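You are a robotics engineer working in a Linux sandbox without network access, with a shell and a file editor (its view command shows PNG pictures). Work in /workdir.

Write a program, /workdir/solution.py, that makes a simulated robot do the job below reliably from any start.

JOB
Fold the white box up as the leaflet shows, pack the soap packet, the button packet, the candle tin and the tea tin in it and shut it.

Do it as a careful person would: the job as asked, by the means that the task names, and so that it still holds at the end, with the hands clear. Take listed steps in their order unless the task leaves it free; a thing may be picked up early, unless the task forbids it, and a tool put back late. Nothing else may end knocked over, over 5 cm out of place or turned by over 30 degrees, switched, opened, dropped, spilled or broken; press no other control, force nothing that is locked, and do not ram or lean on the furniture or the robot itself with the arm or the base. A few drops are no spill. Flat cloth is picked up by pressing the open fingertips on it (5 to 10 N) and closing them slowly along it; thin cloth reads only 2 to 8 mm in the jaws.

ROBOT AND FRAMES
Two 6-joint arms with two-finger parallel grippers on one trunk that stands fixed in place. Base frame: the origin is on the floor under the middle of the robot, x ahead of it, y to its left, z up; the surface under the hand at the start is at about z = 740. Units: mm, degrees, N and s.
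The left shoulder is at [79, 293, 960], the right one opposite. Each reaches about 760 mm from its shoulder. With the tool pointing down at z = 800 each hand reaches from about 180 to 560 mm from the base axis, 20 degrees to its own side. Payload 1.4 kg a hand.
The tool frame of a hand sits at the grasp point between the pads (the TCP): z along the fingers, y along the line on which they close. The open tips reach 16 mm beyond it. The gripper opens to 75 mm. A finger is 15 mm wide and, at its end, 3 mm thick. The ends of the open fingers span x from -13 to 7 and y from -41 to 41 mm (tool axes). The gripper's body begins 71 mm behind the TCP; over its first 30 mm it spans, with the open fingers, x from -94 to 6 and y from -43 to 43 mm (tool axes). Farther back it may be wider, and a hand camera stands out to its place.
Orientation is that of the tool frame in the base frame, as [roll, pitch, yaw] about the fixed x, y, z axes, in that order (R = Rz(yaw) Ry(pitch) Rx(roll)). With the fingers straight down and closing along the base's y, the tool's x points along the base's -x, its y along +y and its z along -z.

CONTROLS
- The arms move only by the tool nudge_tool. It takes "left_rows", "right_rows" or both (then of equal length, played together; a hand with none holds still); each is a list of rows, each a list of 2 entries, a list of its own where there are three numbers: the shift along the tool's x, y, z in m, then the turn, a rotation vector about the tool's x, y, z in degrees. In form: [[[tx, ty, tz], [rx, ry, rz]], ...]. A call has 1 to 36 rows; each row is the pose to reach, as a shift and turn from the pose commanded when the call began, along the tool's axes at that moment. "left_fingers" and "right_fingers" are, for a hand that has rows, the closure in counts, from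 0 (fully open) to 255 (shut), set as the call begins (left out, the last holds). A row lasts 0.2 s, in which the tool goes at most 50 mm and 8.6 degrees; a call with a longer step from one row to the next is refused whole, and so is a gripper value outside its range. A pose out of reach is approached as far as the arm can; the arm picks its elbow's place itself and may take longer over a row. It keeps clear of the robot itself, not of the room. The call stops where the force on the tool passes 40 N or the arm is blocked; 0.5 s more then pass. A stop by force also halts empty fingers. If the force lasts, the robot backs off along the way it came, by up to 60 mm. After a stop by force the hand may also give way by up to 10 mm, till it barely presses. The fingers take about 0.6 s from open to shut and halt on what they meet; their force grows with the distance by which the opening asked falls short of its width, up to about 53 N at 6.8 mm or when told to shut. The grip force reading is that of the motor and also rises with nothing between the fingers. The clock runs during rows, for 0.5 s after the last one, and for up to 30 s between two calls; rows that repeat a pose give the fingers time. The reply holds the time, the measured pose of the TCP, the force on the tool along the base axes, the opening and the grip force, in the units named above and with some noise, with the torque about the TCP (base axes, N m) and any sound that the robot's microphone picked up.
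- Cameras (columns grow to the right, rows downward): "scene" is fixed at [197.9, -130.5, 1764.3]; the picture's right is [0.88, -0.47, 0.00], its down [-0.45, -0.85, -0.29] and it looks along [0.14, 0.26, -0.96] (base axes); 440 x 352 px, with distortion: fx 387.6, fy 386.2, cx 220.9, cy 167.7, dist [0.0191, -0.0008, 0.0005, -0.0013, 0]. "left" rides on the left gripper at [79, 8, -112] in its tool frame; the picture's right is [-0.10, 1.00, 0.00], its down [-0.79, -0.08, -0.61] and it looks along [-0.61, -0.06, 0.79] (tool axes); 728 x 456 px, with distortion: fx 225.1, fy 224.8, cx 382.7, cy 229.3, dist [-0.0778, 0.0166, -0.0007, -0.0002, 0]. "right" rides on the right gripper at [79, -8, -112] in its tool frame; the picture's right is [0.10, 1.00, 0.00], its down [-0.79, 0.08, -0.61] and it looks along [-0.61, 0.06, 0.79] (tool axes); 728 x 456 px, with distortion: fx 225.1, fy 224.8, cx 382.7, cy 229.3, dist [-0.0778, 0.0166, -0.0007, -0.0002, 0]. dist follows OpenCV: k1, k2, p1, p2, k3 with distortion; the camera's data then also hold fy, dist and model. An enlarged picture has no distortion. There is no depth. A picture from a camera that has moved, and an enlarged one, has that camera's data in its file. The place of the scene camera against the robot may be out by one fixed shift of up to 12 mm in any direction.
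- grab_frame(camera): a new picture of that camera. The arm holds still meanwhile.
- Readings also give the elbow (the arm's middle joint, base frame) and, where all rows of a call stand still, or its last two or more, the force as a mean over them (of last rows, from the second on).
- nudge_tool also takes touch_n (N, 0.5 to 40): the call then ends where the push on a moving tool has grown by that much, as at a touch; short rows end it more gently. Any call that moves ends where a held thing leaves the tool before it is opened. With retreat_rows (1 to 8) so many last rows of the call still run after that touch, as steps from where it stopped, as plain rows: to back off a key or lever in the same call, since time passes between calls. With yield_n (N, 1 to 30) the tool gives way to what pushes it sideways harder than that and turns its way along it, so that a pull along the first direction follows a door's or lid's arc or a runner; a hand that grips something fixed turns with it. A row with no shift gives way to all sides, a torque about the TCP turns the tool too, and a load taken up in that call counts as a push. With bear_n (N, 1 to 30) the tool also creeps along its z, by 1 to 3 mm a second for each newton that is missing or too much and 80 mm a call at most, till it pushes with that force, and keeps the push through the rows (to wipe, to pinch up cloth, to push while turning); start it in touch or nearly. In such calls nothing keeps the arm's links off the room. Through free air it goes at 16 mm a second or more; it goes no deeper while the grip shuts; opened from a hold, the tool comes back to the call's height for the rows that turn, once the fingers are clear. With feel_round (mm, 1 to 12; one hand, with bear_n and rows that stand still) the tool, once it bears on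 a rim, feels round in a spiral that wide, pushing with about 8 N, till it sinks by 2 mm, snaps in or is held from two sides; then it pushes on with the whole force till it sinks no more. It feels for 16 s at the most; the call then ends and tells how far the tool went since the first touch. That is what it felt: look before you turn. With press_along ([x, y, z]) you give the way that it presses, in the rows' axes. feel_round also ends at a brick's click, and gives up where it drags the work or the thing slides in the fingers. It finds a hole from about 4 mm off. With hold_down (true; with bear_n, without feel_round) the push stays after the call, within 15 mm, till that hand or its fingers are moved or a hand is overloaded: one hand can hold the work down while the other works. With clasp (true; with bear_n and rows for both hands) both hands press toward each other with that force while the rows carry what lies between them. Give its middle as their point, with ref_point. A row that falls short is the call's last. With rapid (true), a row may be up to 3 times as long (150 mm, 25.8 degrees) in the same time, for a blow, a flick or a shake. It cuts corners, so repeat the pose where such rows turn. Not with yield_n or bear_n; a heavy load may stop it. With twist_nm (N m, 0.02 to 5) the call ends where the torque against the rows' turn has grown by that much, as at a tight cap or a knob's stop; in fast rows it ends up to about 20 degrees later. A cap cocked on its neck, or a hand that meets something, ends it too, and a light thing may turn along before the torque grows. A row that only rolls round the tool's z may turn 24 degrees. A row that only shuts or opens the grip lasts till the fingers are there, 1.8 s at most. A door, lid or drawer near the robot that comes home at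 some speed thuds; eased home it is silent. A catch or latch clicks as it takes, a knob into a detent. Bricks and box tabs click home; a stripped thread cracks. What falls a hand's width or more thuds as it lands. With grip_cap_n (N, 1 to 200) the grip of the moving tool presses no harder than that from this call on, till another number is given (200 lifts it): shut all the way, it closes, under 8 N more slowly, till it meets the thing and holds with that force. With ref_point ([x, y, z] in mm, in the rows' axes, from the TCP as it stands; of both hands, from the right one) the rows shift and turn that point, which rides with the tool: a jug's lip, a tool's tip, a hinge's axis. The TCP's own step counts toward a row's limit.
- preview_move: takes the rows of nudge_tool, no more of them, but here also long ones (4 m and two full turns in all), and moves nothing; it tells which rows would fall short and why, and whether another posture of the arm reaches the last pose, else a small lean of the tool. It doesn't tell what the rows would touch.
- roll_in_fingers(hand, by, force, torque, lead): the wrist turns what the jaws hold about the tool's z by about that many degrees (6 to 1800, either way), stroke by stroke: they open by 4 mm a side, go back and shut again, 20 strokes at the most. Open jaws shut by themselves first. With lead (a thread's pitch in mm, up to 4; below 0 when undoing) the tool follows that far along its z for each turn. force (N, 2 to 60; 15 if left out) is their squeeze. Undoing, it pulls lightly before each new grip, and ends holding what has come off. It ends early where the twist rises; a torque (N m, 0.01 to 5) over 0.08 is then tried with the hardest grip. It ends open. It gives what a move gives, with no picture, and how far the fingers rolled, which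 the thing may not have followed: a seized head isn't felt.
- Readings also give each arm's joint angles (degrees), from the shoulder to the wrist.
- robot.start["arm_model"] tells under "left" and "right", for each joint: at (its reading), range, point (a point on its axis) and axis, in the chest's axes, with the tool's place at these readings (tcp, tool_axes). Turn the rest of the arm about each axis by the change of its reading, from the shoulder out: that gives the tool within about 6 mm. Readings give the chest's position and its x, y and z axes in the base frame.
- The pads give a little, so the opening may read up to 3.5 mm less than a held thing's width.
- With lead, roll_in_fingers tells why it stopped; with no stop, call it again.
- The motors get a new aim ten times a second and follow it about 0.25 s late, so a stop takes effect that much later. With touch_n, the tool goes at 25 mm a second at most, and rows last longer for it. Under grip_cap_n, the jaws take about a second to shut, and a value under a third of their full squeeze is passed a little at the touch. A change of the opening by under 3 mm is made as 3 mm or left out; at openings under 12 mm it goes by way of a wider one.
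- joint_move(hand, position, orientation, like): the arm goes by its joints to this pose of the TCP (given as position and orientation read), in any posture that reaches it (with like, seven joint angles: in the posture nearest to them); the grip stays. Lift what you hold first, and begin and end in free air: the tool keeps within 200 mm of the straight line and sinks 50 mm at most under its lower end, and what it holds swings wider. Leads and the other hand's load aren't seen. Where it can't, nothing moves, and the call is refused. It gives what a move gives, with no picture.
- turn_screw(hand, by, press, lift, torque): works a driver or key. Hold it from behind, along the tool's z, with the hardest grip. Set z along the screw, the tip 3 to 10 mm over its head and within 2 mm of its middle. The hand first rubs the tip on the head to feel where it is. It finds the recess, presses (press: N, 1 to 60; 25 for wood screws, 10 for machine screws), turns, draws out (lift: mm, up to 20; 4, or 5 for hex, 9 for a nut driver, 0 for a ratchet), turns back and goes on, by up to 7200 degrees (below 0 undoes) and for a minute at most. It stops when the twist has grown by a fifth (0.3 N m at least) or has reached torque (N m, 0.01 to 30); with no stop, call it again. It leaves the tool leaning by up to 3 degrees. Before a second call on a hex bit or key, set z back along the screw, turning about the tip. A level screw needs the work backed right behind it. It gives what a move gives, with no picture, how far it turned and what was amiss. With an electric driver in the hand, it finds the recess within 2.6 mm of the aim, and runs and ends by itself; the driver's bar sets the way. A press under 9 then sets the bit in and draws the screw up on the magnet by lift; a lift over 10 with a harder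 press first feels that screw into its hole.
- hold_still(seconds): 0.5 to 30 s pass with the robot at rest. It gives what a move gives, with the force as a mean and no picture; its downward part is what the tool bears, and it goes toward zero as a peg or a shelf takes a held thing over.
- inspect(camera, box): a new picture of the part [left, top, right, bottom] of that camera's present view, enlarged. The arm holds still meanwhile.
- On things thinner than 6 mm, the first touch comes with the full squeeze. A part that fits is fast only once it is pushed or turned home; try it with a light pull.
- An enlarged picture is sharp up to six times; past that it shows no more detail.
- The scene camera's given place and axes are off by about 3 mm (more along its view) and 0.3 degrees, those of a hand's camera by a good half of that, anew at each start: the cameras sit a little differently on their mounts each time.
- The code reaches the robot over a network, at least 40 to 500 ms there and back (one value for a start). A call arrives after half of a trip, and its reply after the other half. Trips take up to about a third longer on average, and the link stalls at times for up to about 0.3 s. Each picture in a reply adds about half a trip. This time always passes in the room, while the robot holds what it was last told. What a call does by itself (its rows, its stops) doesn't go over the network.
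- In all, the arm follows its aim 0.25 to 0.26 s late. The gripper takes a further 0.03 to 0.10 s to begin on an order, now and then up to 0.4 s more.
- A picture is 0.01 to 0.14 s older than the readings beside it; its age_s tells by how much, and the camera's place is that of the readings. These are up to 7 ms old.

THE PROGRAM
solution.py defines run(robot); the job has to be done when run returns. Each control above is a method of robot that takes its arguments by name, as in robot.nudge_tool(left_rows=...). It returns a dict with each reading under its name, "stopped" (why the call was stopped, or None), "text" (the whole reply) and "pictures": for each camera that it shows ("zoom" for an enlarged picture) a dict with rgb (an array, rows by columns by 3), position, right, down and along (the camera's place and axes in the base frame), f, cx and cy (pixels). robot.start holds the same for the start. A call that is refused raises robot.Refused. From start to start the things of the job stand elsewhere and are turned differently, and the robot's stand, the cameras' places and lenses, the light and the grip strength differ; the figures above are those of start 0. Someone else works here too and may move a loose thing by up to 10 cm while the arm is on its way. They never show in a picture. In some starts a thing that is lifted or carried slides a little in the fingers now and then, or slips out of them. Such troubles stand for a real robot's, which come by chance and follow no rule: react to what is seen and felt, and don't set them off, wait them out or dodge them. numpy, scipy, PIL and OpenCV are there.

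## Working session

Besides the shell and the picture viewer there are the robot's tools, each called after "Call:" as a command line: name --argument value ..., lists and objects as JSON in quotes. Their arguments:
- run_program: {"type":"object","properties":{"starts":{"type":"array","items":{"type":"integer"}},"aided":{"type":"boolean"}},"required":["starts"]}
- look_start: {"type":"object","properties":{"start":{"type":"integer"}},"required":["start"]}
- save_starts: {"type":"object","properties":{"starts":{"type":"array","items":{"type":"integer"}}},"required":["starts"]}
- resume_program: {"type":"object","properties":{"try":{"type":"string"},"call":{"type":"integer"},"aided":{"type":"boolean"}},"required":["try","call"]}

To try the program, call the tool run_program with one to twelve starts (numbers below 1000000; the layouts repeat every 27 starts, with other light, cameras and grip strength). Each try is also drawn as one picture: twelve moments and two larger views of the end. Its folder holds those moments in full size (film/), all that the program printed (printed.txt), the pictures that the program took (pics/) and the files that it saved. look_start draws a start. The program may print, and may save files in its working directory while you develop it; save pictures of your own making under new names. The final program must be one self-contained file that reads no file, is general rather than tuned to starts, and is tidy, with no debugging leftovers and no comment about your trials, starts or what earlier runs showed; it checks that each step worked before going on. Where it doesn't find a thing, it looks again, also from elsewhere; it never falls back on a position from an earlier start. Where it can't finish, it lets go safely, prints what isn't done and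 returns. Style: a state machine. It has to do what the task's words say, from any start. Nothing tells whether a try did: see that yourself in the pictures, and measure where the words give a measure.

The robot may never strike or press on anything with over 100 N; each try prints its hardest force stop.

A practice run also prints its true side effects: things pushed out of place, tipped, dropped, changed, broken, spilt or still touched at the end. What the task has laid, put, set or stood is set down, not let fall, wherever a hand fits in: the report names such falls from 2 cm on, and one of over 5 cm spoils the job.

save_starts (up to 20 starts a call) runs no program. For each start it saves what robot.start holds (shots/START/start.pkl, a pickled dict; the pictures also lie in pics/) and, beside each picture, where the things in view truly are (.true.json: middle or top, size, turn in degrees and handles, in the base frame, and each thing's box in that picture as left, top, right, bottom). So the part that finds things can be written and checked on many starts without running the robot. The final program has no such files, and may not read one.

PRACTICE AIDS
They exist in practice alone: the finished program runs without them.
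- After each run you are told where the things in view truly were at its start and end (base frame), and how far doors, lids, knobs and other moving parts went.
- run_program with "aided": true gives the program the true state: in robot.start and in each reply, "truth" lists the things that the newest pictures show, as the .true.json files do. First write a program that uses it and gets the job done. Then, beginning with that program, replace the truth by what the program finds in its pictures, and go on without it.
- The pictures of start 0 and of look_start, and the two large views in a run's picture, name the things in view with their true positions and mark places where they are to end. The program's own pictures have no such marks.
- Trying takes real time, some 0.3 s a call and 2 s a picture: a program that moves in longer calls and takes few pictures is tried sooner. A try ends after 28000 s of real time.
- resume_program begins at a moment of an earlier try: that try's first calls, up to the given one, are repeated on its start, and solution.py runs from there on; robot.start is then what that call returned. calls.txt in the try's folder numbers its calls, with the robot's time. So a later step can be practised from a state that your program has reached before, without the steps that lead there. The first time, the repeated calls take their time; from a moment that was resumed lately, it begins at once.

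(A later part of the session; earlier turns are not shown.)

```bash
cd /workdir && cat src/arm.py src/track.py src/fold.py src/devrig.py
```

```text
# ---------------------------------------------------------------- the arms

TIP = np.array([1.5, 0.0, 16.0])        # between the fingers' ends
KEEP = 'keep'                           # a push: go on bearing the load that the arm now has


class Failure(Exception):
    """A step of the job could not be done."""


class Arm(Kinematics):
    """One arm: what it reads, what it was told, and where its hand truly is."""

    BACKLASH = np.array([0.11, 0.0, 0.0, 0.05, 0.05, 0.03])
    STIFFNESS = np.radians([72.0, 72.0, 72.0, 10.5, 10.5, 7.0])     # N m for a degree

    def __init__(self, start, hand):
        super().__init__(start, hand)
        self.hand = hand
        self.offsets = np.zeros(6)          # degrees between the motors' readings and the links
        self.base = np.eye(4)               # how the arm's base stands against its model
        self.slack = np.zeros(6)            # where each link lies in its backlash
        self.take(start)
        self.told, self.told_q = self.reading, self.q
        self.strain = np.zeros(6)           # degrees of the command that only serve to push

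    def take(self, reply):
        angles = reply[self.hand + '_orientation']
        self.reading = pose(reply[self.hand + '_position'], Rotation.from_euler('xyz', angles, degrees=True).as_matrix())
        self.q = self.solve(self.reading, np.array(reply[self.hand + '_joint angles'])[self.used])[0]
        self.gap = reply[self.hand + '_finger_gap']
        self.force = np.array(reply[self.hand + '_wrist_force'])

    def sag(self, q):
        """Degrees that the joints give under the hand's weight."""
        T, points, axes = self.chain(q)
        lever = (apply(T, [-44, 0, -95]) - points) / 1000
        return np.einsum('ni,ni->n', axes, np.cross(lever, -10.0 * Z)) * [0, 0, 0.1, 0.45, 0.35, 0]

    def true_chain(self, q):
        """Like chain, for the motors' angles q, with all that is known of the arm's errors."""
        T, points, axes = self.chain(q + self.offsets + self.sag(q))
        return self.base @ T, apply(self.base, points), axes @ self.base[:3, :3].T

    @property
    def place(self):
        """Where the hand truly is."""
        return self.true_chain(self.q + self.slack)[0]

    @property
    def aim(self):
        """Where the hand would truly be if it had followed its command."""
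        return self.true_chain(self.told_q - self.strain)[0]

    def strain_for(self, q, force, tip):
        """How far the command must lie beyond q for a point of the tool to push with a force."""
        T, points, axes = self.true_chain(q)
        return np.einsum('ni,ni->n', axes, np.cross((apply(T, tip) - points) / 1000, force)) / self.STIFFNESS

    def push(self, tip=TIP):
        """The force with which a point of the tool pushes, from how far the joints lag behind their command."""
        slopes = np.array([self.strain_for(self.q, axis, tip) for axis in np.eye(3)]).T
        return np.linalg.lstsq(slopes, self.told_q - self.q, rcond=None)[0]

    def motors_for(self, goal, near):
        """The motors' angles that truly put the hand at goal, and the room left to the joints' ends."""
        links, room = self.solve(inverse(self.base) @ goal, near + self.offsets)
        q = links - self.offsets - self.sag(links)
        return q, min((q - self.low).min(), (self.high - q).min()) if room > -90 else room

    def played(self, rows):
        """The arm has been told these motor angles."""
        for q, self.strain in rows:
            self.slack = np.clip(self.slack - 0.3 * (q + self.strain - self.told_q), -self.BACKLASH, self.BACKLASH)
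            self.told_q = q + self.strain
        self.told = self.chain(self.told_q)[0]


class Rig:
    """Both arms. Paths are true poses of the hands in the base frame."""

    def __init__(self, robot):
        self.robot = robot
        self.arms = {hand: Arm(robot.start, hand) for hand in HANDS}
        self.reply = robot.start

    def take(self, reply):
        self.reply = reply
        for arm in self.arms.values():
            arm.take(reply)
        return reply

    def plan(self, paths, speed, spin, pushes):
        """Motor angles and strain for each row along the paths, which are played side by side, leg for leg."""
        legs = max(len(path) for path in paths.values())
        paths = {hand: [self.arms[hand].aim] + path + path[-1:] * (legs - len(path)) for hand, path in paths.items()}
        strains = {}
        for hand, path in paths.items():
            arm, push = self.arms[hand], pushes.get(hand, (np.zeros(3), TIP))
            if push is KEEP:
                strains[hand] = [arm.strain] + [arm.told_q - arm.q] * legs
                continue
            q, strains[hand] = arm.told_q - arm.strain, [arm.strain]
            for goal, force in zip(path[1:], np.broadcast_to(push[0], (legs, 3))):
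                q = arm.motors_for(goal, q)[0] if force.any() else q
                strains[hand].append(arm.strain_for(q, force, push[1]))
        clock = [0.0]
        for leg in range(legs):
            time = 0.01
            for hand, path in paths.items():
                d, more = difference(path[leg + 1], path[leg]), np.abs(strains[hand][leg + 1] - strains[hand][leg]).max()
                time = max(time, np.linalg.norm(d[:3]) / speed, np.linalg.norm(d[3:]) / min(spin, 39.0) + more / 10.0)
            clock.append(clock[-1] + time / 0.2)
            if clock[-1] - clock[-2] > 0.7:
                clock[-1] = np.ceil(clock[-1])
        rows = {hand: [(self.arms[hand].told_q - self.arms[hand].strain, None)] for hand in paths}
        for t in np.minimum(np.arange(1, np.ceil(clock[-1]) + 1), clock[-1]):
            leg = min(np.searchsorted(clock, t) - 1, legs - 1)
            part = (t - clock[leg]) / (clock[leg + 1] - clock[leg])
            for hand, path in paths.items():
                goal = blend(path[leg], path[leg + 1], part)
                q, room = self.arms[hand].motors_for(goal, rows[hand][-1][0])
                if room < 1.5:
                    raise Failure(f'the {hand} hand cannot reach {goal[:3, 3].round()} (joints {q.round()})')
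                rows[hand].append((q, (1 - part) * strains[hand][leg] + part * strains[hand][leg + 1]))
        return {hand: qs[1:] for hand, qs in rows.items()}

    def move(self, paths, speed=150.0, spin=35.0, gaps=None, dwell=0, pushes=None, **options):
        """Move the hands through their poses (mm/s, degrees/s); gaps are the openings (mm) to set at the beginning."""
        paths = {hand: path if isinstance(path, list) else [path] for hand, path in paths.items()}
        for hand, gap in (gaps or {}).items():
            paths.setdefault(hand, [self.arms[hand].aim])
            options[hand + '_fingers'] = int(round(np.clip(255 * (1 - gap / 75), 0, 255)))
        rows = {hand: qs + qs[-1:] * dwell for hand, qs in self.plan(paths, speed, spin, pushes or {}).items()}
        count = len(next(iter(rows.values())))
        for first in range(0, count, 36):
            for hand, qs in rows.items():
                arm = self.arms[hand]
                steps = [inverse(arm.told) @ arm.chain(q + strain)[0] for q, strain in qs[first:first + 36]]
                options[hand + '_rows'] = [[(T[:3, 3] / 1000).tolist(), turn_of(T).tolist()] for T in steps]
            preview = self.robot.preview_move(**{key: value for key, value in options.items() if key.endswith('_rows')})
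            if 'fall short' in preview['text']:
                raise Failure(preview['text'])
            self.take(self.robot.nudge_tool(**options))
            if self.reply['stopped']:
                for arm in self.arms.values():
                    arm.played([(arm.q, np.zeros(6))])
                return self.reply['stopped']
            for hand, qs in rows.items():
                self.arms[hand].played(qs[first:first + 36])
        return None

    def grip(self, gaps, **options):
        return self.move({}, gaps=gaps, dwell=3, **options)


# ---------------------------------------------------------------- following the box

ANCESTORS = np.array([[False] * len(CREASES)] * len(PANELS))
for _row, _name in enumerate(PANELS):
    while _name != 'floor':
        ANCESTORS[_row, CREASES.index(_name)] = True
        _name = PANELS[_name][0]


class Tracker:
    """Fits the box, the arms' errors and the cameras' mounts to pictures, and keeps how sure each of them is.

    The state's parts: the box's shift and turn, its creases, each arm's joint offsets, each camera's mount, each arm's base.
    """
    PLACE, FOLDS = slice(0, 6), slice(6, 6 + len(CREASES))
    JOINTS = {'left': slice(20, 26), 'right': slice(26, 32)}
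    MOUNT = {'left': slice(32, 38), 'right': slice(38, 44), 'scene': slice(44, 50)}
    BASE = {'left': slice(50, 56), 'right': slice(56, 62)}
    SIZE = 62
    PLAY = np.array([0.05, 0.05, 0.05, 0.1, 0.1, 0.1])    # degrees of backlash, anew in every picture

    def __init__(self, rig, box):
        self.rig, self.box = rig, box
        self.mounts = {camera: np.eye(4) for camera in self.MOUNT}
        hand_mount = [1.3, 1.3, 1.3, 0.15, 0.15, 0.15]
        joints, base = [1, 1, 1.5, 2.5, 2.5, 2.5], [8, 4, 3, 0.6, 0.8, 0.01]
        self.spread = np.diag(np.r_[15, 15, 1.0, 0.01, 0.01, 2, np.full(len(CREASES), 0.01), joints, joints,
                                    hand_mount, hand_mount, 7, 7, 7, 0.3, 0.3, 0.3, base, base] ** 2)

    def doubt(self, shift=0.0, spin=0.0, folds=None):
        """The box may have slid or turned, and its creases may have moved, by about so much."""
        self.spread[[0, 1, 5], [0, 1, 5]] += np.array([shift, shift, spin]) ** 2
        for name, degrees in (folds or {}).items():
            k = self.FOLDS.start + CREASES.index(name)
            self.spread[k, k] += degrees ** 2

    def shot(self, camera, picture):
        """A view that knows its camera, with the hands masked out."""
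        view = View(picture)
        view.camera = camera
        if camera != 'scene':
            arm = self.rig.arms[camera]
            view.q, view.on_hand = arm.q + arm.slack, inverse(arm.reading) @ view.told
        self.seat(view, np.zeros(6))
        for hand, arm in self.rig.arms.items():
            if hand == camera:
                view.hide(arm.place, gripper_parts(arm.gap), 2.5)
            else:
                view.hide(arm.place, gripper_parts(arm.gap) + bracket_parts(), 5.0)
                joints = arm.true_chain(arm.q)[1]
                for a, b in ((1, 2), (2, 3), (3, 4)):
                    for p in np.linspace(joints[a], joints[b], 6):
                        view.hide(pose(p), [42.0 * CUBE], 0.0)
        return view

    def seat(self, view, play):
        """Give a view its camera's true pose."""
        if view.camera == 'scene':
            view.place = view.told @ self.mounts['scene']
        else:
            arm = self.rig.arms[view.camera]
            view.tool, view.joints, view.axes = arm.true_chain(view.q + play)
            view.place = view.tool @ view.on_hand @ self.mounts[view.camera]

    def step(self, d):
        angles = {name: self.box.angles[name] + change for name, change in zip(CREASES, d[self.FOLDS])}
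        self.box = Box(moved(self.box.place, d[self.PLACE]), angles)
        for hand, arm in self.rig.arms.items():
            arm.offsets = arm.offsets + d[self.JOINTS[hand]]
            shift, spin = d[self.BASE[hand]].reshape(2, 3)
            arm.base = pose(shift) @ about(arm.points[0], spin) @ arm.base
        for camera, part in self.MOUNT.items():
            self.mounts[camera] = self.mounts[camera] @ moved(np.eye(4), d[part])

    def slopes(self, view, match):
        """The edges' errors, and how they change with the state and with the joints' play."""
        points, errors, gradient = edge_errors(self.box, view, match)

        def turning(centres, axes):
            return np.radians(np.einsum('nki,ki->nk', np.cross(points[:, None] - centres, gradient[:, None]), axes))

        J, play = np.zeros((len(errors), self.SIZE)), np.zeros((len(errors), 6))
        J[:, self.PLACE] = np.c_[gradient, turning(self.box.place[None, :3, 3], np.eye(3))]
        frames = self.box.frames()
        centres = np.array([apply(frames[name], [*PANELS[name][1], CARD / 2]) for name in CREASES])
        axes = np.array([frames[name][:3, :3] @ PANELS[name][2] for name in CREASES])
        J[:, self.FOLDS] = turning(centres, axes) * ANCESTORS[EDGE_INDEX[match['index']]]
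        J[:, self.MOUNT[view.camera]] = -np.c_[gradient @ view.place[:3, :3], turning(view.eye[None], view.place[:3, :3].T)]
        if view.camera != 'scene':
            J[:, self.JOINTS[view.camera]] = play = -turning(view.joints, view.axes)
            J[:, self.BASE[view.camera]] = -np.c_[gradient, turning(view.joints[:1], np.eye(3))]
        return errors, J, play

    def save(self):
        return self.box, self.spread.copy(), dict(self.mounts), [(arm.offsets, arm.base) for arm in self.rig.arms.values()]

    def restore(self, saved):
        self.box, self.spread, self.mounts = saved[0], saved[1].copy(), dict(saved[2])
        for arm, errors in zip(self.rig.arms.values(), saved[3]):
            arm.offsets, arm.base = errors

    def fit(self, views, reaches=(8, 5, 3, 2), faint=False):
        """Bring the state to what the views show. Gives the share of the expected edges that were found in place."""
        size = self.SIZE + 6 * len(views)
        prior = np.diag(np.r_[np.zeros(self.SIZE), np.tile(self.PLAY ** -2, len(views))])
        prior[:self.SIZE, :self.SIZE] = np.linalg.inv(self.spread)
        total = np.zeros(size)
        plays = total[self.SIZE:].reshape(-1, 6)
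        for view, play in zip(views, plays):
            self.seat(view, play)
        for reach in reaches:
            matches = [match_edges(self.box, view, reach, faint) for view in views]
            for _ in range(3):
                H, g, fitting = prior.copy(), prior @ total, []
                for k, (view, match) in enumerate(zip(views, matches)):
                    errors, J, play = self.slopes(view, match)
                    J = np.c_[J, np.zeros((len(J), 6 * k)), play, np.zeros((len(J), 6 * (len(views) - k - 1)))]
                    weight = 1 / (1 + (errors / (0.3 * reach)) ** 2) ** 2 / (0.2 + 0.3 * reach) ** 2
                    H += J.T @ (J * weight[:, None])
                    g += J.T @ (weight * errors)
                    fitting.append(match['index'][np.abs(errors) < 1.2])
                d = -np.linalg.solve(H, g)
                total += d
                self.step(d)
                for view, play in zip(views, plays):
                    self.seat(view, play)
        self.spread = np.linalg.inv(H)[:self.SIZE, :self.SIZE]
        self.found = np.bincount(EDGE_INDEX[np.concatenate(fitting)], minlength=len(PANELS))
        self.expected = np.bincount(EDGE_INDEX[np.concatenate([m['expected'] for m in matches])], minlength=len(PANELS))
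        return self.found.sum() / max(self.expected.sum(), 30)


# ---------------------------------------------------------------- working on the box

def tool(p, lean=(0, 0), yaw=0.0, tip=TIP):
    """Hand pose with a point of the tool at p; lean moves the wrist toward +x and +y by so many degrees."""
    R = turn([-lean[1], lean[0], 0]) @ turn([0, 0, yaw]) @ DOWN
    return pose(np.asarray(p, float) - R @ np.asarray(tip, float), R)


class Crease:
    """A crease in the box frame, with its panel's direction and the way that it goes at any angle."""

    def __init__(self, box, name):
        parent, point, axis, _ = PANELS[name]
        frame = inverse(box.place) @ box.frames()[parent]
        self.point, self.axis = apply(frame, [*point, CARD / 2]), frame[:3, :3] @ axis
        self.up = frame[:3, 2]
        self.out = np.cross(self.up, self.axis)
        flat = OUTLINES[name] - point
        self.depth = (flat @ np.cross(Z, axis)[:2]).max()
        self.length = np.ptp(flat @ axis[:2])

    def along(self, angle):
        return turn(self.axis * angle) @ self.out

    def onward(self, angle):
        return turn(self.axis * angle) @ self.up

    def at(self, angle, radius, behind=0.0):
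        """A point on the panel's outer face, or so far behind it."""
        return self.point + radius * self.along(angle) - (CARD / 2 + behind) * self.onward(angle)

    def angle_of(self, point, behind=0.0):
        d = point - self.point
        x, y = d @ self.out, d @ self.up
        return (np.degrees(np.arctan2(y, x) + np.arcsin(min(1.0, (CARD / 2 + behind) / np.hypot(x, y)))) + 90) % 360 - 90


# ---------------------------------------------------------------- development helpers
import pickle, base64
np.set_printoptions(precision=1, suppress=True, linewidth=200)
SHORT = {'wall top': 'rim', 'inner wall': 'inner', 'front wall': 'front', 'back wall': 'back', 'lid flap': 'flap',
         'left lid wing': 'left wing', 'right lid wing': 'right wing'}
def true_angles(truth):
    return {SHORT.get(t['name'][10:], t['name'][10:]): t['now'] for t in truth if 'now' in t and t['name'].startswith('white box')}
def true_place(truth):
    b = [t for t in truth if t['name'] == 'white box']
    return b[0] if b else None
def abbr(n): return ''.join(w[0] for w in n.split()).upper() if ' ' in n else n
class Counting:
    def __init__(s, robot, n=0):
        s.robot, s.n, s.start, s.Refused, s.truth, s.last = robot, n, robot.start, robot.Refused, robot.start.get('truth'), None
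    def __getattr__(s, name):
        def call(**kw):
            s.n += 1
            r = getattr(s.robot, name)(**kw)
            if name != 'preview_move': s.truth = r.get('truth'); s.last = r
            return r
        return call

import io
class _P(pickle.Pickler):
    def persistent_id(self, o):
        return o.__name__ if isinstance(o, type) and globals().get(o.__name__) is o and o.__module__ in ('<run_path>', '__main__', 'builtins') and o.__name__[0].isupper() else None
class _U(pickle.Unpickler):
    def persistent_load(self, name): return globals()[name]
def dump(o, fn):
    with open(fn, 'wb') as f: _P(f, 2).dump(o)
def load(data): return _U(io.BytesIO(data)).load()
```

```bash
cd /workdir && cat exp/lab.py
```

```text
class Lab:
    tips = {}
    def __init__(s, robot, state=None):
        s.robot = Counting(robot); s.rig = Rig(s.robot); s.shots = []
        if state is None:
            b = true_place(robot.start['truth'])
            s.tr = Tracker(s.rig, Box(pose([*b['centre'][:2], 740], turn([0, 0, b['yaw'] + 90]))))
    @classmethod
    def resume(cls, robot, blob):
        s = cls.__new__(cls); n, s.rig, s.tr = load(base64.b64decode(blob))
        s.robot = s.rig.robot = Counting(robot, n); s.shots = []
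        for a in s.rig.arms.values(): a.strain = getattr(a, 'strain', np.zeros(6))
        return s
    def mark(s, name):
        robot, reply = s.rig.robot, s.rig.reply; s.rig.robot = s.rig.reply = None
        dump((s.robot.n, s.rig, s.tr), f'mark_{name}.pkl')
        s.rig.robot, s.rig.reply = robot, reply
        print('mark', name, 'call', s.robot.n)
    def B(s, T):
        return [s.tr.box.place @ t for t in T] if isinstance(T, list) else s.tr.box.place @ T
    def go(s, left=None, right=None, **kw):
        if 'pushes' in kw: kw['pushes'] = {h: p if p is KEEP else (np.array(p[0], float) @ s.tr.box.place[:3, :3].T, p[1]) for h, p in kw['pushes'].items()}
        stop = s.rig.move({h: s.B(p) for h, p in (('left', left), ('right', right)) if p is not None}, **kw)
        if stop: print('STOP', stop)
        for k in s.rig.reply:
            if not k.startswith(('left', 'right', 'chest', 'stop')) and k not in ('stopped', 'text', 'time_s', 'truth', 'pictures'): print('!!', k, s.rig.reply[k])
    def say(s, label, hands=HANDS):
        t = s.robot.truth or []; b = true_place(t); out = f'[{s.robot.n}] {label}: '
        if b: out += f"({b['centre'][0]:.0f},{b['centre'][1]:.0f},{b['yaw']+90:.0f}{',z%d t%d' % (b['centre'][2], b['tilt']) if b['tilt'] or b['centre'][2] > 742 else ''}) "
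        old = s.__dict__.setdefault('said', {}); new = {k: v for k, v in true_angles(t).items() if abs(v - old.get(k, 0)) > 0.9}; old |= new
        out += ' '.join(f'{abbr(k)}={v:.0f}' for k, v in sorted(new.items()))
        for h in hands:
            a = s.rig.arms[h]; I = inverse(s.tr.box.place); tip = np.array(s.tips.get(h, TIP))
            out += f" | {h[0]} tip {apply(I @ a.place, tip)} lag {apply(I @ a.place, tip) - apply(I @ a.aim, tip)} push {I[:3, :3] @ a.push(tip)} "
        print(out)
    def snap(s, cam, at=None, half=70, label=''):
        if at is None:
            pic = s.robot.grab_frame(camera=cam)['pictures'][cam]
        else:
            v = s.last_view(cam); p = s.tr.box.point(*at); c = v.project(p); k = half * v.focal[0] / np.linalg.norm(p - v.eye)
            H, W = v.grey.shape; a = W / H
            c = np.clip(c, [min(k * a, W / 2), min(k, H / 2)], [max(W - k * a, W / 2), max(H - k, H / 2)])
            box = [max(0, c[0] - k * a), max(0, c[1] - k), min(W, c[0] + k * a), min(H, c[1] + k)]
            pic = s.robot.inspect(camera=cam, box=[int(x) for x in box])['pictures']['zoom']
        return s.tr.shot(cam, pic)
    def last_view(s, cam):
        v = View(s.tr.first[cam] | {'rgb': np.zeros((*s.tr.first[cam]['shape'], 3), np.uint8)})
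        v.camera = cam
        if cam != 'scene': v.q, v.on_hand = s.rig.arms[cam].q, s.tr.first[cam]['on_hand']
        s.tr.seat(v, np.zeros(6)); return v
    def calibrate(s):
        s.tr.first = {}
        for cam, pic in s.robot.start['pictures'].items():
            s.tr.first[cam] = {k: v for k, v in pic.items() if k != 'rgb'} | {'shape': pic['rgb'].shape[:2]}
            if cam != 'scene': s.tr.first[cam]['on_hand'] = inverse(s.rig.arms[cam].reading) @ View(pic).told
        P0 = s.tr.spread.copy(); V = []
        y0 = s.tr.box.place[1, 3]
        for k, (p, lean, yaw) in enumerate([((390, 110, 150), (0, 10), 0), ((340, 130, 70), (-10, 35), -45), ((500, 90, 70), (-25, 25), 20),
                                   ((470, 120, 110), (0, 15), -60), ((340, 80, 60), (-25, 20), 10), ((410, 100, 60), (10, 20), -10)]):
            s.rig.move({h: tool(np.array(p) * [1, SIDE[h], 1] + [0, y0, 740], (lean[0], lean[1] * SIDE[h]), yaw * SIDE[h]) for h in HANDS}, dwell=1)
            for h in HANDS:
                V.append(s.snap(h)); s.tr.fit(V[-1:], (30, 20, 12, 7, 4, 3, 2) if k < 2 else (8, 5, 3, 2))
        s.tr.spread = P0; share = s.tr.fit(V, (3, 2, 2))
        print('calibrated', round(share, 2), s.tr.box.place[:3, 3], turn_of(s.tr.box.place), [(s.rig.arms[h].offsets, s.rig.arms[h].base[:3, 3], s.tr.mounts[h][:3, 3]) for h in HANDS])

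BALL = np.array([1.5, 0, 13.0])
def hold(L, hand, u, v, lean, force=14.0, yaw=0):
    L.go(**{hand: [tool((u, v, 65), lean, yaw), tool((u, v, 12), lean, yaw)]}, gaps={hand: 0})
    L.go(**{hand: tool((u, v, 0), lean, yaw)}, speed=30, pushes={hand: ((0, 0, -1.0), TIP)}, dwell=1)
    L.go(**{hand: tool((u, v, 2), lean, yaw)}, pushes={hand: ((0, 0, -force), TIP)}, dwell=1)
def unhold(L, hand, up=65):
    a = L.rig.arms[hand]
    L.rig.move({hand: a.aim}); L.rig.move({hand: pose([0, 0, up]) @ a.aim})
def tip_of(L, hand, tip): return apply(inverse(L.tr.box.place) @ L.rig.arms[hand].place, tip)
def look(L, shift=3.0, cams=HANDS):
    views = [L.snap(c) for c in cams[:1]]; t = true_angles(L.robot.truth)
    for c in cams[1:]: views.append(L.snap(c)); t |= true_angles(L.robot.truth)
    L.tr.box = L.tr.box.folded(t); b = true_place(L.robot.truth)
    if b: L.tr.box = Box(pose([*b['centre'][:2], 740], turn([0, 0, b['yaw'] + 90])), L.tr.box.angles); shift = 2
    L.tr.doubt(shift, shift / 3)
    share = L.tr.fit(views, (5, 3, 2)); b = true_place(L.robot.truth)
    print(f'[{L.robot.n}] look {share:.2f}', L.tr.box.place[:3, 3], turn_of(L.tr.box.place)[2].round(1), 'true', b and (b['centre'], b['yaw'] + 90), ' '.join(f'{abbr(k)}={v:.0f}' for k, v in sorted(L.tr.box.angles.items()) if abs(v) > 0.6))
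    robot, reply = L.rig.robot, L.rig.reply; L.rig.robot = L.rig.reply = None
    dump((L.tr, views, t, b), f'look_{L.robot.n}.pkl'); L.rig.robot, L.rig.reply = robot, reply

def facing(L, hand, c, lean=0.0, pitch=0.0):
    """Tool axes that close along a crease's outward direction, and the side (+-1 in tool y) of the outer finger."""
    flip = np.sign((L.tr.box.place[:3, :3] @ c.out)[1])
    return turn(-c.axis * lean) @ turn(flip * c.out * pitch) @ np.array([np.cross(flip * c.out, -Z), flip * c.out, -Z]).T, flip
def pry(L, hand, name, goal=24, press=22, squeeze=14, slide=0.0, depth=None, rest=None):
    c = Crease(L.tr.box, name); r = depth or c.depth; a = L.rig.arms[hand]; G = 74
    R0, flip = facing(L, hand, c)
    inner = lambda g: np.array([1.5, -flip * (g / 2 + 1), 16])
    def P(anchor, tilt, g):
        R = turn(c.axis * tilt) @ R0
        return pose(anchor - R @ inner(g), R)
    anchor = c.point + slide * c.axis + (r + 4 - G - 1) * c.out + CARD / 2 * Z
    a0 = -np.degrees(CARD / G) - 0.8
    push = lambda g, f=press: {hand: ((0, 0, -f), inner(g))}
    L.tips[hand] = inner(G)
    L.go(**{hand: [P(anchor + 55 * Z, 0, G), P(anchor + 10 * Z, a0, G)]}, gaps={hand: G}, grip_cap_n=squeeze)
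    L.go(**{hand: P(anchor - 3 * Z, a0, G)}, speed=30, pushes=push(0, 1.0), dwell=1)
    L.go(**{hand: P(anchor, a0, G - 4)}, speed=30, pushes=push(G * 0.8), dwell=1)
    L.go(**{hand: P(anchor, a0, G - 4)}, gaps={hand: G - 14}, grip_cap_n=squeeze, pushes=push(G * 0.8), dwell=3)
    g = a.gap; L.tips[hand] = inner(g); L.say(f"{name} squeezed gap {g}", [hand])
    anchor[:2] = tip_of(L, hand, inner(g))[:2]; back = g + 1 - r
    def state(t):
        d = np.array([back + r * np.cos(np.radians(t)), r * np.sin(np.radians(t)) - CARD])
        return np.degrees(np.arctan2(d[1], d[0])), np.hypot(*d) - 1
    L.go(**{hand: [P(anchor, *state(t)) for t in np.linspace(0, goal, 5)[1:]]}, spin=12, pushes=push(g * 1.2), dwell=2); L.say(f'   gap {a.gap}', [])
    L.go(**{hand: P(anchor, state(goal)[0], G)}, gaps={hand: 75}, pushes=push(G), dwell=1)
    L.go(**{hand: [P(anchor, state(goal)[0], G), P(anchor + 55 * Z, 0, G)]}); L.say(name + ' pried', [])
def sweep(L, hand, name, goal, radius, lean=40, slide=0.0, depth=None, wait=0, leave=True, pitch=0, step=18, G=75, verbose=False):
    c = Crease(L.tr.box, name); depth = depth or c.depth
    R, flip = facing(L, hand, c, lean, pitch)
    tip = np.array([1.5, flip * (G / 2 + 1.5), 14.5]); L.tips[hand] = tip
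    P = lambda p: pose(p + slide * c.axis - R @ tip, R)
    A = lambda t: P(c.at(t, radius, 2))
    start = c.point + (depth + 10) * c.out
    L.go(**{hand: [P(start + 50 * Z), P(start + 10 * Z)]}, gaps={hand: G})
    L.go(**{hand: P(start)}, speed=30, pushes={hand: ((0, 0, -1.0), tip)}, dwell=1)
    L.go(**{hand: P(start + 1.5 * Z - 16 * c.out)}, speed=20, pushes={hand: (-2.5 * c.out - 1.0 * Z, tip)}, dwell=1); L.say(name + ' in', [hand])
    T, last = 2.0, 8
    for t in [18] + list(np.linspace(30, goal, 1 + int(np.ceil((goal - 30) / step)))) + [goal]:
        ts = np.linspace(last, t, 3)[1:]; last = t
        L.go(**{hand: [A(t) for t in ts]}, speed=40, pushes={hand: ([T * c.onward(t) - (2 if t < 40 else 0) * c.along(t) for t in ts], tip)}, dwell=1)
        a = c.angle_of(tip_of(L, hand, tip), 2); f = L.tr.box.place[:3, :3].T @ L.rig.arms[hand].push(tip); T = min(f @ c.onward(a), 8.0)
        if verbose or t == goal: L.say(f'   {t:.0f} reads {a:.0f} r {np.linalg.norm(np.cross(tip_of(L, hand, tip) - c.point, c.axis)):.0f} ax {-f @ c.along(a):.1f} tr {T:.1f}', [])
    if wait: L.robot.hold_still(seconds=wait)
    if not leave: return
    back = 0.6 * (goal - 11) - 20
    L.go(**{hand: [A(t) for t in np.linspace(goal, back, 6)] + [P(c.at(back, radius, 12) + 40 * Z)]}, speed=80); L.say(name + ' rests', [])
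def item(L, name):
    for t in L.robot.truth:
        if t['name'].startswith(name): L.items[name] = t
    return L.items[name]
def carry(L, hand, name, p, yaw, to, yaw2, level=740.0, opening=62):
    h = 3.5; A = lambda q, y, z: tool((*q[:2], z), (0, 0), y)
    L.rig.move({hand: [A(p, yaw, 805), A(p, yaw, 770)]}, gaps={hand: 70})
    L.rig.move({hand: A(p, yaw, 740 + h + 2)}, speed=50, dwell=1)
    z = apply(L.rig.arms[hand].place, TIP)[2]
    L.rig.grip({hand: 0}, grip_cap_n=12); L.rig.move({hand: L.rig.arms[hand].aim}, dwell=3); print(name, 'gap', L.rig.arms[hand].gap, 'z', round(z, 1))
    L.rig.move({hand: [A(p, yaw, 815), A(to, yaw2, 815), A(to, yaw2, level + 20)]}, spin=50)
    L.rig.move({hand: A(to, yaw2, level + z - 740 - 3)}, speed=30, dwell=1)
    L.rig.grip({hand: opening}); L.rig.move({hand: A(to, yaw2, 815)})
def relook(L, hand, v, u=0):
    L.go(**{hand: tool((u, v, 100), (0, SIDE[hand] * 12))}); look(L, 6.0, (hand,))
def twist(L, hand, name, goal, first=None, flip=1, r=38, low=30, verbose=True, via=[]):
    a = L.rig.arms[hand]; parent = PANELS[name][0]; t0 = L.tr.box.angles[name]; L.tips[hand] = TIP
    first = t0 if first is None else max(first, t0)
    def P(t, lean, up=0, at=None):
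        c = Crease(L.tr.box.folded({parent: lean}), name); z = c.axis * -np.sign(c.axis[2]); x = -flip * c.along(t)
        R = np.array([x, np.cross(z, x), z]).T
        p = c.point + r * c.along(t if at is None else at) + z * (23.5 - low) + up * Z
        return pose(p - R @ TIP, R)
    s0 = L.tr.box.angles[parent]; s1 = 86
    L.go(**{hand: via + [P(first, s1, 36, t0 - 8), P(first, s1, 0, t0 - 8)]}, gaps={hand: 50}, speed=100, spin=60, dwell=1); L.say(name + ' over', [hand])
    L.go(**{hand: [P(first, s1, 0, t0), P(first, s1)]}, gaps={hand: 0}, grip_cap_n=30, speed=20, dwell=4); L.say(f'  gripped {a.gap}', [hand])
    ths = np.linspace(first, goal, 13)[1:]
    for ts in ths.reshape(3, 4) if verbose else [ths]:
        L.go(**{hand: [P(t, s1) for t in ts]}, spin=40, dwell=1); L.say(f'  {ts[-1]:.0f} gap {a.gap}', [hand])
    rest = 0.6 * (goal - 11)
    L.go(**{hand: [P(t, s1) for t in np.linspace(goal, rest + 10, 5)[1:]]}, spin=50, dwell=1)
    L.go(**{hand: P(rest + 10, s1)}, gaps={hand: 30}, dwell=2)
    L.go(**{hand: P(rest + 10, s1, 40)}); L.say(name + ' rests', [])

def drag(L, spots, x, y, heading, force=5.0, leans=None):
    goal = pose([x, y, 740], turn([0, 0, heading])); start = L.tr.box.place
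    T = {h: upright(L, (*p, 0), (leans or {}).get(h, (0, SIDE[h] * 15))) for h, p in spots.items()}
    L.go(**{h: [pose(62 * Z) @ t, pose(10 * Z) @ t] for h, t in T.items()}, gaps=dict.fromkeys(T, 0))
    L.go(**T, speed=30, pushes={h: ((0, 0, -1.0), TIP) for h in T}, dwell=1)
    L.go(**T, speed=30, pushes={h: ((0, 0, -force), TIP) for h in T}, dwell=1); pass
    paths, pushes = {}, {}
    for h, p in spots.items():
        R = (start @ T[h])[:3, :3]; pts = np.array([apply(blend(start, goal, t), [*p, 0]) for t in np.linspace(0, 1, 10)])
        paths[h] = [pose(q - R @ TIP, R) for q in pts]
        pushes[h] = ([0.4 * force * unit(d) - force * Z for d in np.gradient(pts, axis=0)], TIP)
    L.rig.move(paths, speed=50, pushes=pushes, dwell=1); L.tr.box = Box(goal, L.tr.box.angles)
    more = {h: pose(np.r_[(L.rig.arms[h].aim - L.rig.arms[h].place)[:2, 3], 0]) @ paths[h][-1] for h in T}
    L.rig.move(more, speed=50, pushes={h: (pushes[h][0][-1], TIP) for h in T}, dwell=1); L.say('dragged', [])
    L.rig.move({h: L.rig.arms[h].aim for h in T}, pushes={h: ((0, 0, -force), TIP) for h in T})
    L.rig.move({h: L.rig.arms[h].aim for h in T}); L.rig.move({h: pose(62 * Z) @ L.rig.arms[h].aim for h in T}); L.say('let go', [])
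def both(L, shift=6.0, u=0):
    L.go(left=tool((u, 110, 90), (0, 12)), right=tool((u, -110, 90), (0, -12))); look(L, shift)
def park(L, hand): L.rig.move({hand: tool((330, SIDE[hand] * 290, 860), (0, SIDE[hand] * 10))})
OTHER = {'left': 'right', 'right': 'left'}

def upright(L, p, lean=(0, 0), yaw=0):
    """Pose in the box frame of a hand whose lean and yaw are given in the base frame."""
    return inverse(L.tr.box.place) @ tool(apply(L.tr.box.place, p), lean, yaw)
def hold(L, hand, u, v, lean, force=14.0, yaw=0):
    T = lambda w: upright(L, (u, v, w), lean, yaw)
    L.go(**{hand: [T(65), T(12)]}, gaps={hand: 0})
    L.go(**{hand: T(0)}, speed=30, pushes={hand: ((0, 0, -1.0), TIP)}, dwell=1)
    L.go(**{hand: T(2)}, pushes={hand: ((0, 0, -force), TIP)}, dwell=1)
def both(L, shift=6.0, x=None, y=0):
    x = x or L.tr.box.place[0, 3]
    L.rig.move({h: tool((x, y + SIDE[h] * 110, 830), (0, SIDE[h] * 12)) for h in HANDS}); look(L, shift)

def shift(L, hand, side, x, y, heading, u=0):
    goal = pose([x, y, 740], turn([0, 0, heading])); start = L.tr.box.place; s = SIDE[side]; L.tips[hand] = TIP
    v = s * (96.5 + 35 * np.cos(np.radians(L.tr.box.angles[side + ' side'])) / 2); T = lambda w: tool((u, v, w), (0, -s * 0), 0)
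    L.go(**{hand: [T(70), T(27)]}, gaps={hand: 44}, speed=100, dwell=1)
    L.rig.grip({hand: 0}, grip_cap_n=30); print('side gap', L.rig.arms[hand].gap)
    L.rig.move({hand: [blend(start, goal, t) @ T(27) for t in np.linspace(0, 1, 8)[1:]]}, speed=70, spin=25, dwell=1)
    L.tr.box = Box(goal, L.tr.box.angles); L.rig.grip({hand: 36}); L.go(**{hand: T(70)}); L.say('shifted', [])
def push_to(L, hand, R, tip, pts, normal, F, label, **kw):
    """Move a tip through points, pushing with F along the normals; gives the force measured along the last one."""
    L.tips[hand] = tip
    L.go(**{hand: [pose(p - R @ tip, R) for p in pts]}, speed=40, pushes={hand: ([F * n for n in normal], tip)}, dwell=1, **kw)
    f = L.tr.box.place[:3, :3].T @ L.rig.arms[hand].push(tip); L.say(label, [hand])
    return f @ normal[-1]
def roll_point(phi, th, rho, behind=1.5):
    """Point behind the inner wall's outer face, its push direction; box frame."""
    d = lambda a: np.array([-np.cos(np.radians(a)), 0, np.sin(np.radians(a))])
    n = d(phi + th + 90)
    return np.array([-69.2, 0, 1.4]) + 47 * d(phi) + 6.8 * d(phi + th / 2) + rho * d(phi + th) - (1.4 + behind) * n, n
def pry(L, hand, name, goal=24, press=22, squeeze=14, slide=0.0, depth=None, inward=0.0, shift=0.0):
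    c = Crease(L.tr.box, name); c.point = c.point + shift * c.out; r = depth or c.depth; a = L.rig.arms[hand]; G = 74
    R0, flip = facing(L, hand, c)
    inner = lambda g: np.array([1.5, -flip * (g / 2 + 1), 16])
    def P(anchor, tilt, g):
        R = turn(c.axis * tilt) @ R0
        return pose(anchor - R @ inner(g), R)
    anchor = c.point + slide * c.axis + (r + 4 - G - 1) * c.out + CARD / 2 * Z
    a0 = -np.degrees(CARD / G) - 0.8
    push = lambda g, f=press, i=0: {hand: (-f * Z - i * c.out, inner(g))}
    L.tips[hand] = inner(G)
    L.go(**{hand: [P(anchor + 55 * Z, 0, G), P(anchor + 10 * Z, a0, G)]}, gaps={hand: G}, grip_cap_n=squeeze)
    L.go(**{hand: P(anchor - 3 * Z, a0, G)}, speed=30, pushes=push(0, 1.0), dwell=1)
    L.go(**{hand: P(anchor, a0, G - 4)}, speed=30, pushes=push(G * 0.8), dwell=1)
    L.go(**{hand: P(anchor, a0, G - 4)}, gaps={hand: G - 22}, grip_cap_n=squeeze, pushes=push(G * 0.8), dwell=3)
    g = a.gap; L.tips[hand] = inner(g); L.say(f"{name} squeezed gap {g}", [hand])
    anchor[:2] = tip_of(L, hand, inner(g))[:2]; back = g + 1 - r
    def state(t):
        d = np.array([back + r * np.cos(np.radians(t)), r * np.sin(np.radians(t)) - CARD])
        return np.degrees(np.arctan2(d[1], d[0])), np.hypot(*d) - 1
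    L.go(**{hand: [P(anchor, *state(t)) for t in np.linspace(0, goal, 5)[1:]]}, spin=14, pushes=push(g * 1.2, press, inward), dwell=2); L.say(f'   gap {a.gap}', [hand])
    L.go(**{hand: P(anchor, state(goal)[0], G)}, gaps={hand: 75}, pushes=push(G), dwell=1)
    L.go(**{hand: [P(anchor, state(goal)[0], G), P(anchor + 55 * Z, 0, G)]}); L.say(name + ' pried', [])
def angles(L): return ' '.join(f'{k}={v:.1f}' for k, v in true_angles(L.robot.truth).items() if k in ('front', 'rim', 'inner', 'back', 'lid', 'flap'))
def grab(L, hand, name, at, yaw, cap=30, opening=40, low=27):
    """Grip a standing wall from above at (u, v); yaw in the box frame. Gives the pose in the box frame."""
    T = lambda w: tool((*at, w), (0, 0), yaw); L.tips[hand] = TIP
    L.go(**{hand: [T(85), T(68)]}, gaps={hand: opening}, spin=60); L.go(**{hand: T(low)}, speed=80, dwell=1)
    L.rig.grip({hand: 0}, grip_cap_n=cap); print(name, 'gap', L.rig.arms[hand].gap)
    return T(low)
def under(L, hand, name, depth, lean, G, reach=12, slide=0.0):
    c = Crease(L.tr.box, name); R, flip = facing(L, hand, c, lean); tip = np.array([1.5, flip * (G / 2 + 1.5), 14.5]); L.tips[hand] = tip
    P = lambda r, w: pose(c.point + r * c.out + w * Z + slide * c.axis - R @ tip, R)
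    L.go(**{hand: [P(depth + 16, 50), P(depth + 16, 10)]}, gaps={hand: G})
    L.go(**{hand: [P(depth + 10, 2), P(depth - reach - 3, 2.5)]}, speed=40, dwell=1); L.say(name + ' under', [hand])
def swing(L, hand, name, goal, radius, lean, G, first=18, step=22, slide=0.0, verbose=True):
    c = Crease(L.tr.box, name); R, flip = facing(L, hand, c, lean); tip = L.tips[hand]
    A = lambda t: pose(c.at(t, radius, 2) + slide * c.axis - R @ tip, R)
    T, last = 2.0, first - 8
    for t in [first] + list(np.linspace(first, goal, 1 + int(np.ceil((goal - first) / step))))[1:] + [goal]:
        ts = np.linspace(last, t, 3)[1:]; last = t
        L.go(**{hand: [A(t) for t in ts]}, speed=50, pushes={hand: ([T * c.onward(t) - (1 if t < 40 else 0) * c.along(t) for t in ts], tip)}, dwell=1)
        a = c.angle_of(tip_of(L, hand, tip), 2); f = L.tr.box.place[:3, :3].T @ L.rig.arms[hand].push(tip); T = min(f @ c.onward(a), 8.0)
        if verbose or t == goal: L.say(f'   {t:.0f} reads {a:.0f} r {np.linalg.norm(np.cross(tip_of(L, hand, tip) - c.point, c.axis)):.0f} ax {-f @ c.along(a):.1f} tr {T:.1f}', [])
    return R, tip, A, T

def follow(L, hand, poses, label, **kw):
    L.go(**{hand: poses}, pushes={hand: KEEP}, dwell=1, **({'speed': 50} | kw)); L.say(label, [hand])
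def shift(L, hand, side, x, y, heading, u=0):
    goal = pose([x, y, 740], turn([0, 0, heading])); start = L.tr.box.place; s = SIDE[side]
    T = grab(L, hand, side, (u, s * (96.5 + 30 * np.cos(np.radians(L.tr.box.angles[side + ' side'])))), 0)
    L.rig.move({hand: [blend(start, goal, t) @ T for t in np.linspace(0, 1, 8)[1:]]}, speed=70, spin=30, dwell=1)
    L.tr.box = Box(goal, L.tr.box.angles); L.rig.grip({hand: 36}); L.go(**{hand: pose(45 * Z) @ T}); L.say('shifted', [])

def sync(L, hand):
    a = L.rig.arms[hand]; print('lag before', difference(a.reading, a.told)); T = a.reading
    L.rig.take(L.robot.joint_move(hand=hand, position=T[:3, 3].tolist(), orientation=Rotation.from_matrix(T[:3, :3]).as_euler('xyz', degrees=True).tolist()))
    a.played([(a.solve(T, a.q)[0], np.zeros(6))]); print('lag after', difference(a.reading, a.told))

def enter(L, hand, name, lean, G, slide=0.0, depth=None):
    c = Crease(L.tr.box, name); depth = depth or c.depth
    R, flip = facing(L, hand, c, lean); tip = np.array([1.5, flip * (G / 2 + 1.5), 14.5]); L.tips[hand] = tip
    P = lambda p: pose(p + slide * c.axis - R @ tip, R)
    start = c.point + (depth + 10) * c.out
    L.go(**{hand: [P(start + 50 * Z), P(start + 10 * Z)]}, gaps={hand: G}, grip_cap_n=200)
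    L.go(**{hand: P(start)}, speed=30, pushes={hand: ((0, 0, -1.0), tip)}, dwell=1)
    L.go(**{hand: P(start + 1.5 * Z - 16 * c.out)}, speed=20, pushes={hand: (-2.0 * c.out - 0.7 * Z, tip)}, dwell=1)
    return R, tip
def swing2(L, hand, name, goal, radius, R, tip, depth=None, slide=0.0, step=14, cap=8.0, verbose=True, T=2.0):
    c = Crease(L.tr.box, name); depth = depth or c.depth
    pad = np.degrees(np.arctan2(-R[2, 2], -R[:, 2] @ c.out))
    A = lambda t: pose(c.at(t, radius, 2) + slide * c.axis - R @ tip, R)
    def read():
        p = tip_of(L, hand, tip); a, r = c.angle_of(p, 2), np.linalg.norm(np.cross(p - c.point, c.axis))
        return a, r, max(a, pad - np.degrees(np.arcsin(np.clip(r * np.sin(np.radians(pad - a)) / depth, -1, 1)))) if a < pad else a
    a, r, al = read(); out = []
    for _ in range(30):
        t = min(goal, a + step); mid = (a + t) / 2
        pull = np.clip(0.2 * (radius - r), -2, 2) - (1.5 if al < 30 else 0)
        F = [T * c.onward(x + al - a) + pull * c.along(x + al - a) for x in (mid, t)]
        L.go(**{hand: [A(mid), A(t)]}, speed=50, pushes={hand: (F, tip)}, dwell=1)
        a, r, al = read(); f = L.tr.box.place[:3, :3].T @ L.rig.arms[hand].push(tip); T = float(np.clip(f @ c.onward(al), 0, cap))
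        out.append(f'{al:.0f}/{true_angles(L.robot.truth).get(name, -1):.0f} r{r:.0f} T{T:.1f}')
        if a > goal - 3: break
    print(name, ' | '.join(out if verbose else out[-2:]))
    return c, A, a
def leave(L, hand, c, A, a, radius, R, tip, slide=0.0):
    back = 0.6 * (a - 11) - 20
    L.go(**{hand: [A(t) for t in np.linspace(a, back, 6)] + [pose(c.at(back, radius, 12) + 40 * Z + slide * c.axis - R @ tip, R)]}, speed=80); L.say('rests', [])
def fold(L, hand, name, goal, radius, lean=40, G=34, slide=0.0, wait=0, **kw):
    R, tip = enter(L, hand, name, lean, G, slide)
    c, A, a = swing2(L, hand, name, goal, radius, R, tip, slide=slide, **kw)
    if wait: L.robot.hold_still(seconds=wait)
    leave(L, hand, c, A, a, radius, R, tip, slide)

def pry(L, hand, name, goal=24, press=22, squeeze=14, slide=0.0, inward=5.0):
    c = Crease(L.tr.box, name); r = c.depth; a = L.rig.arms[hand]; G = 74
    R0, flip = facing(L, hand, c)
    inner = lambda g: np.array([1.5, -flip * (g / 2 + 1), 16])
    def P(anchor, tilt, g):
        R = turn(c.axis * tilt) @ R0
        return pose(anchor - R @ inner(g), R)
    anchor = c.point + slide * c.axis + (r + 4 - G - 1) * c.out + CARD / 2 * Z
    a0 = -np.degrees(CARD / G) - 0.8
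    push = lambda g, f=press, i=0: {hand: (-f * Z - i * c.out, inner(g))}
    L.tips[hand] = inner(G)
    L.go(**{hand: [P(anchor + 55 * Z, 0, G), P(anchor + 10 * Z, a0, G)]}, gaps={hand: G}, grip_cap_n=squeeze)
    L.go(**{hand: P(anchor - 3 * Z, a0, G)}, speed=30, pushes=push(0, 1.0), dwell=1)
    L.go(**{hand: P(anchor, a0, G - 4)}, speed=30, pushes=push(G * 0.8), dwell=1)
    L.go(**{hand: P(anchor, a0, G - 4)}, speed=30, pushes=push(G * 0.8, press, inward), dwell=1)
    L.go(**{hand: P(anchor, a0, G - 4)}, gaps={hand: G - 22}, grip_cap_n=squeeze, pushes=push(G * 0.8, press, inward), dwell=3)
    g = a.gap; L.tips[hand] = inner(g); L.say(f"   squeezed gap {g}", [hand])
    anchor[:2] = tip_of(L, hand, inner(g))[:2]; back = g + 1 - r
    def state(t):
        d = np.array([back + r * np.cos(np.radians(t)), r * np.sin(np.radians(t)) - CARD])
        return np.degrees(np.arctan2(d[1], d[0])), np.hypot(*d) - 1
    L.go(**{hand: [P(anchor, *state(t)) for t in np.linspace(0, goal, 5)[1:]]}, spin=14, pushes=push(g * 1.2, press, inward), dwell=2); L.say(f'   gap {a.gap}', [hand])
    L.go(**{hand: P(anchor, *state(goal))}, pushes=push(g * 1.2))
    L.go(**{hand: P(anchor, state(goal)[0], G)}, gaps={hand: 75}, pushes=push(G), dwell=1)
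    L.go(**{hand: [P(anchor, state(goal)[0], G), P(anchor + 55 * Z, 0, G)]}); L.say(name + ' pried', [])

def ear(L, hand, name, gap=19, wait=3, r=43, low=22, G=52):
    c = Crease(L.tr.box, name); s = SIDE[name.split()[0]]; t0 = L.tr.box.angles[name]; a = L.rig.arms[hand]
    z = c.axis * -np.sign(c.axis[2]); R = np.array([-X, np.cross(z, -X), z]).T
    tip = np.array([1.5, -s * G / 2, 16]); L.tips[hand] = tip
    section = np.array([[5.5, 0, 0], [5.5, -s * 6, 0], [-20, 0, 0], [-20, -s * 6, 0]]) @ R.T
    foot = c.point + z * (23.5 - low)
    def P(t, up=0):
        n = c.onward(t); corner = section[np.argmax(section @ n)]
        return pose(foot + r * c.along(t) - CARD / 2 * n - (corner @ n) * n - 0.5 * (corner @ c.along(t)) * c.along(t) + up * Z - R @ tip, R)
    L.go(**{hand: [P(t0 - 16, 38), P(t0 - 16)]}, gaps={hand: G}, speed=100, grip_cap_n=200, dwell=1); L.say(name + ' beside', [hand])
    ts = np.linspace(t0, 138, 9)
    for part in (ts[:3], ts[3:6], ts[6:]):
        L.go(**{hand: [P(t) for t in part]}, speed=50, pushes={hand: ([1.2 * c.onward(t) for t in part], tip)}, dwell=1); L.say(f'  {part[-1]:.0f}', [hand])
    centre = foot - 36 * c.out + (gap / 2 - CARD / 2) * c.up
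    L.go(**{hand: pose(centre - R @ TIP, R)}, gaps={hand: gap}, dwell=3); L.robot.hold_still(seconds=wait); L.tips[hand] = TIP; L.say(f'  pinched {a.gap}', [hand])
    L.go(**{hand: pose(centre - R @ TIP, R)}, gaps={hand: G}, dwell=1); L.tips[hand] = tip
    L.go(**{hand: [P(t) for t in (138, 115, 95, 75)] + [P(75, 45)]}, speed=80); L.say(name + ' rests', [])
```

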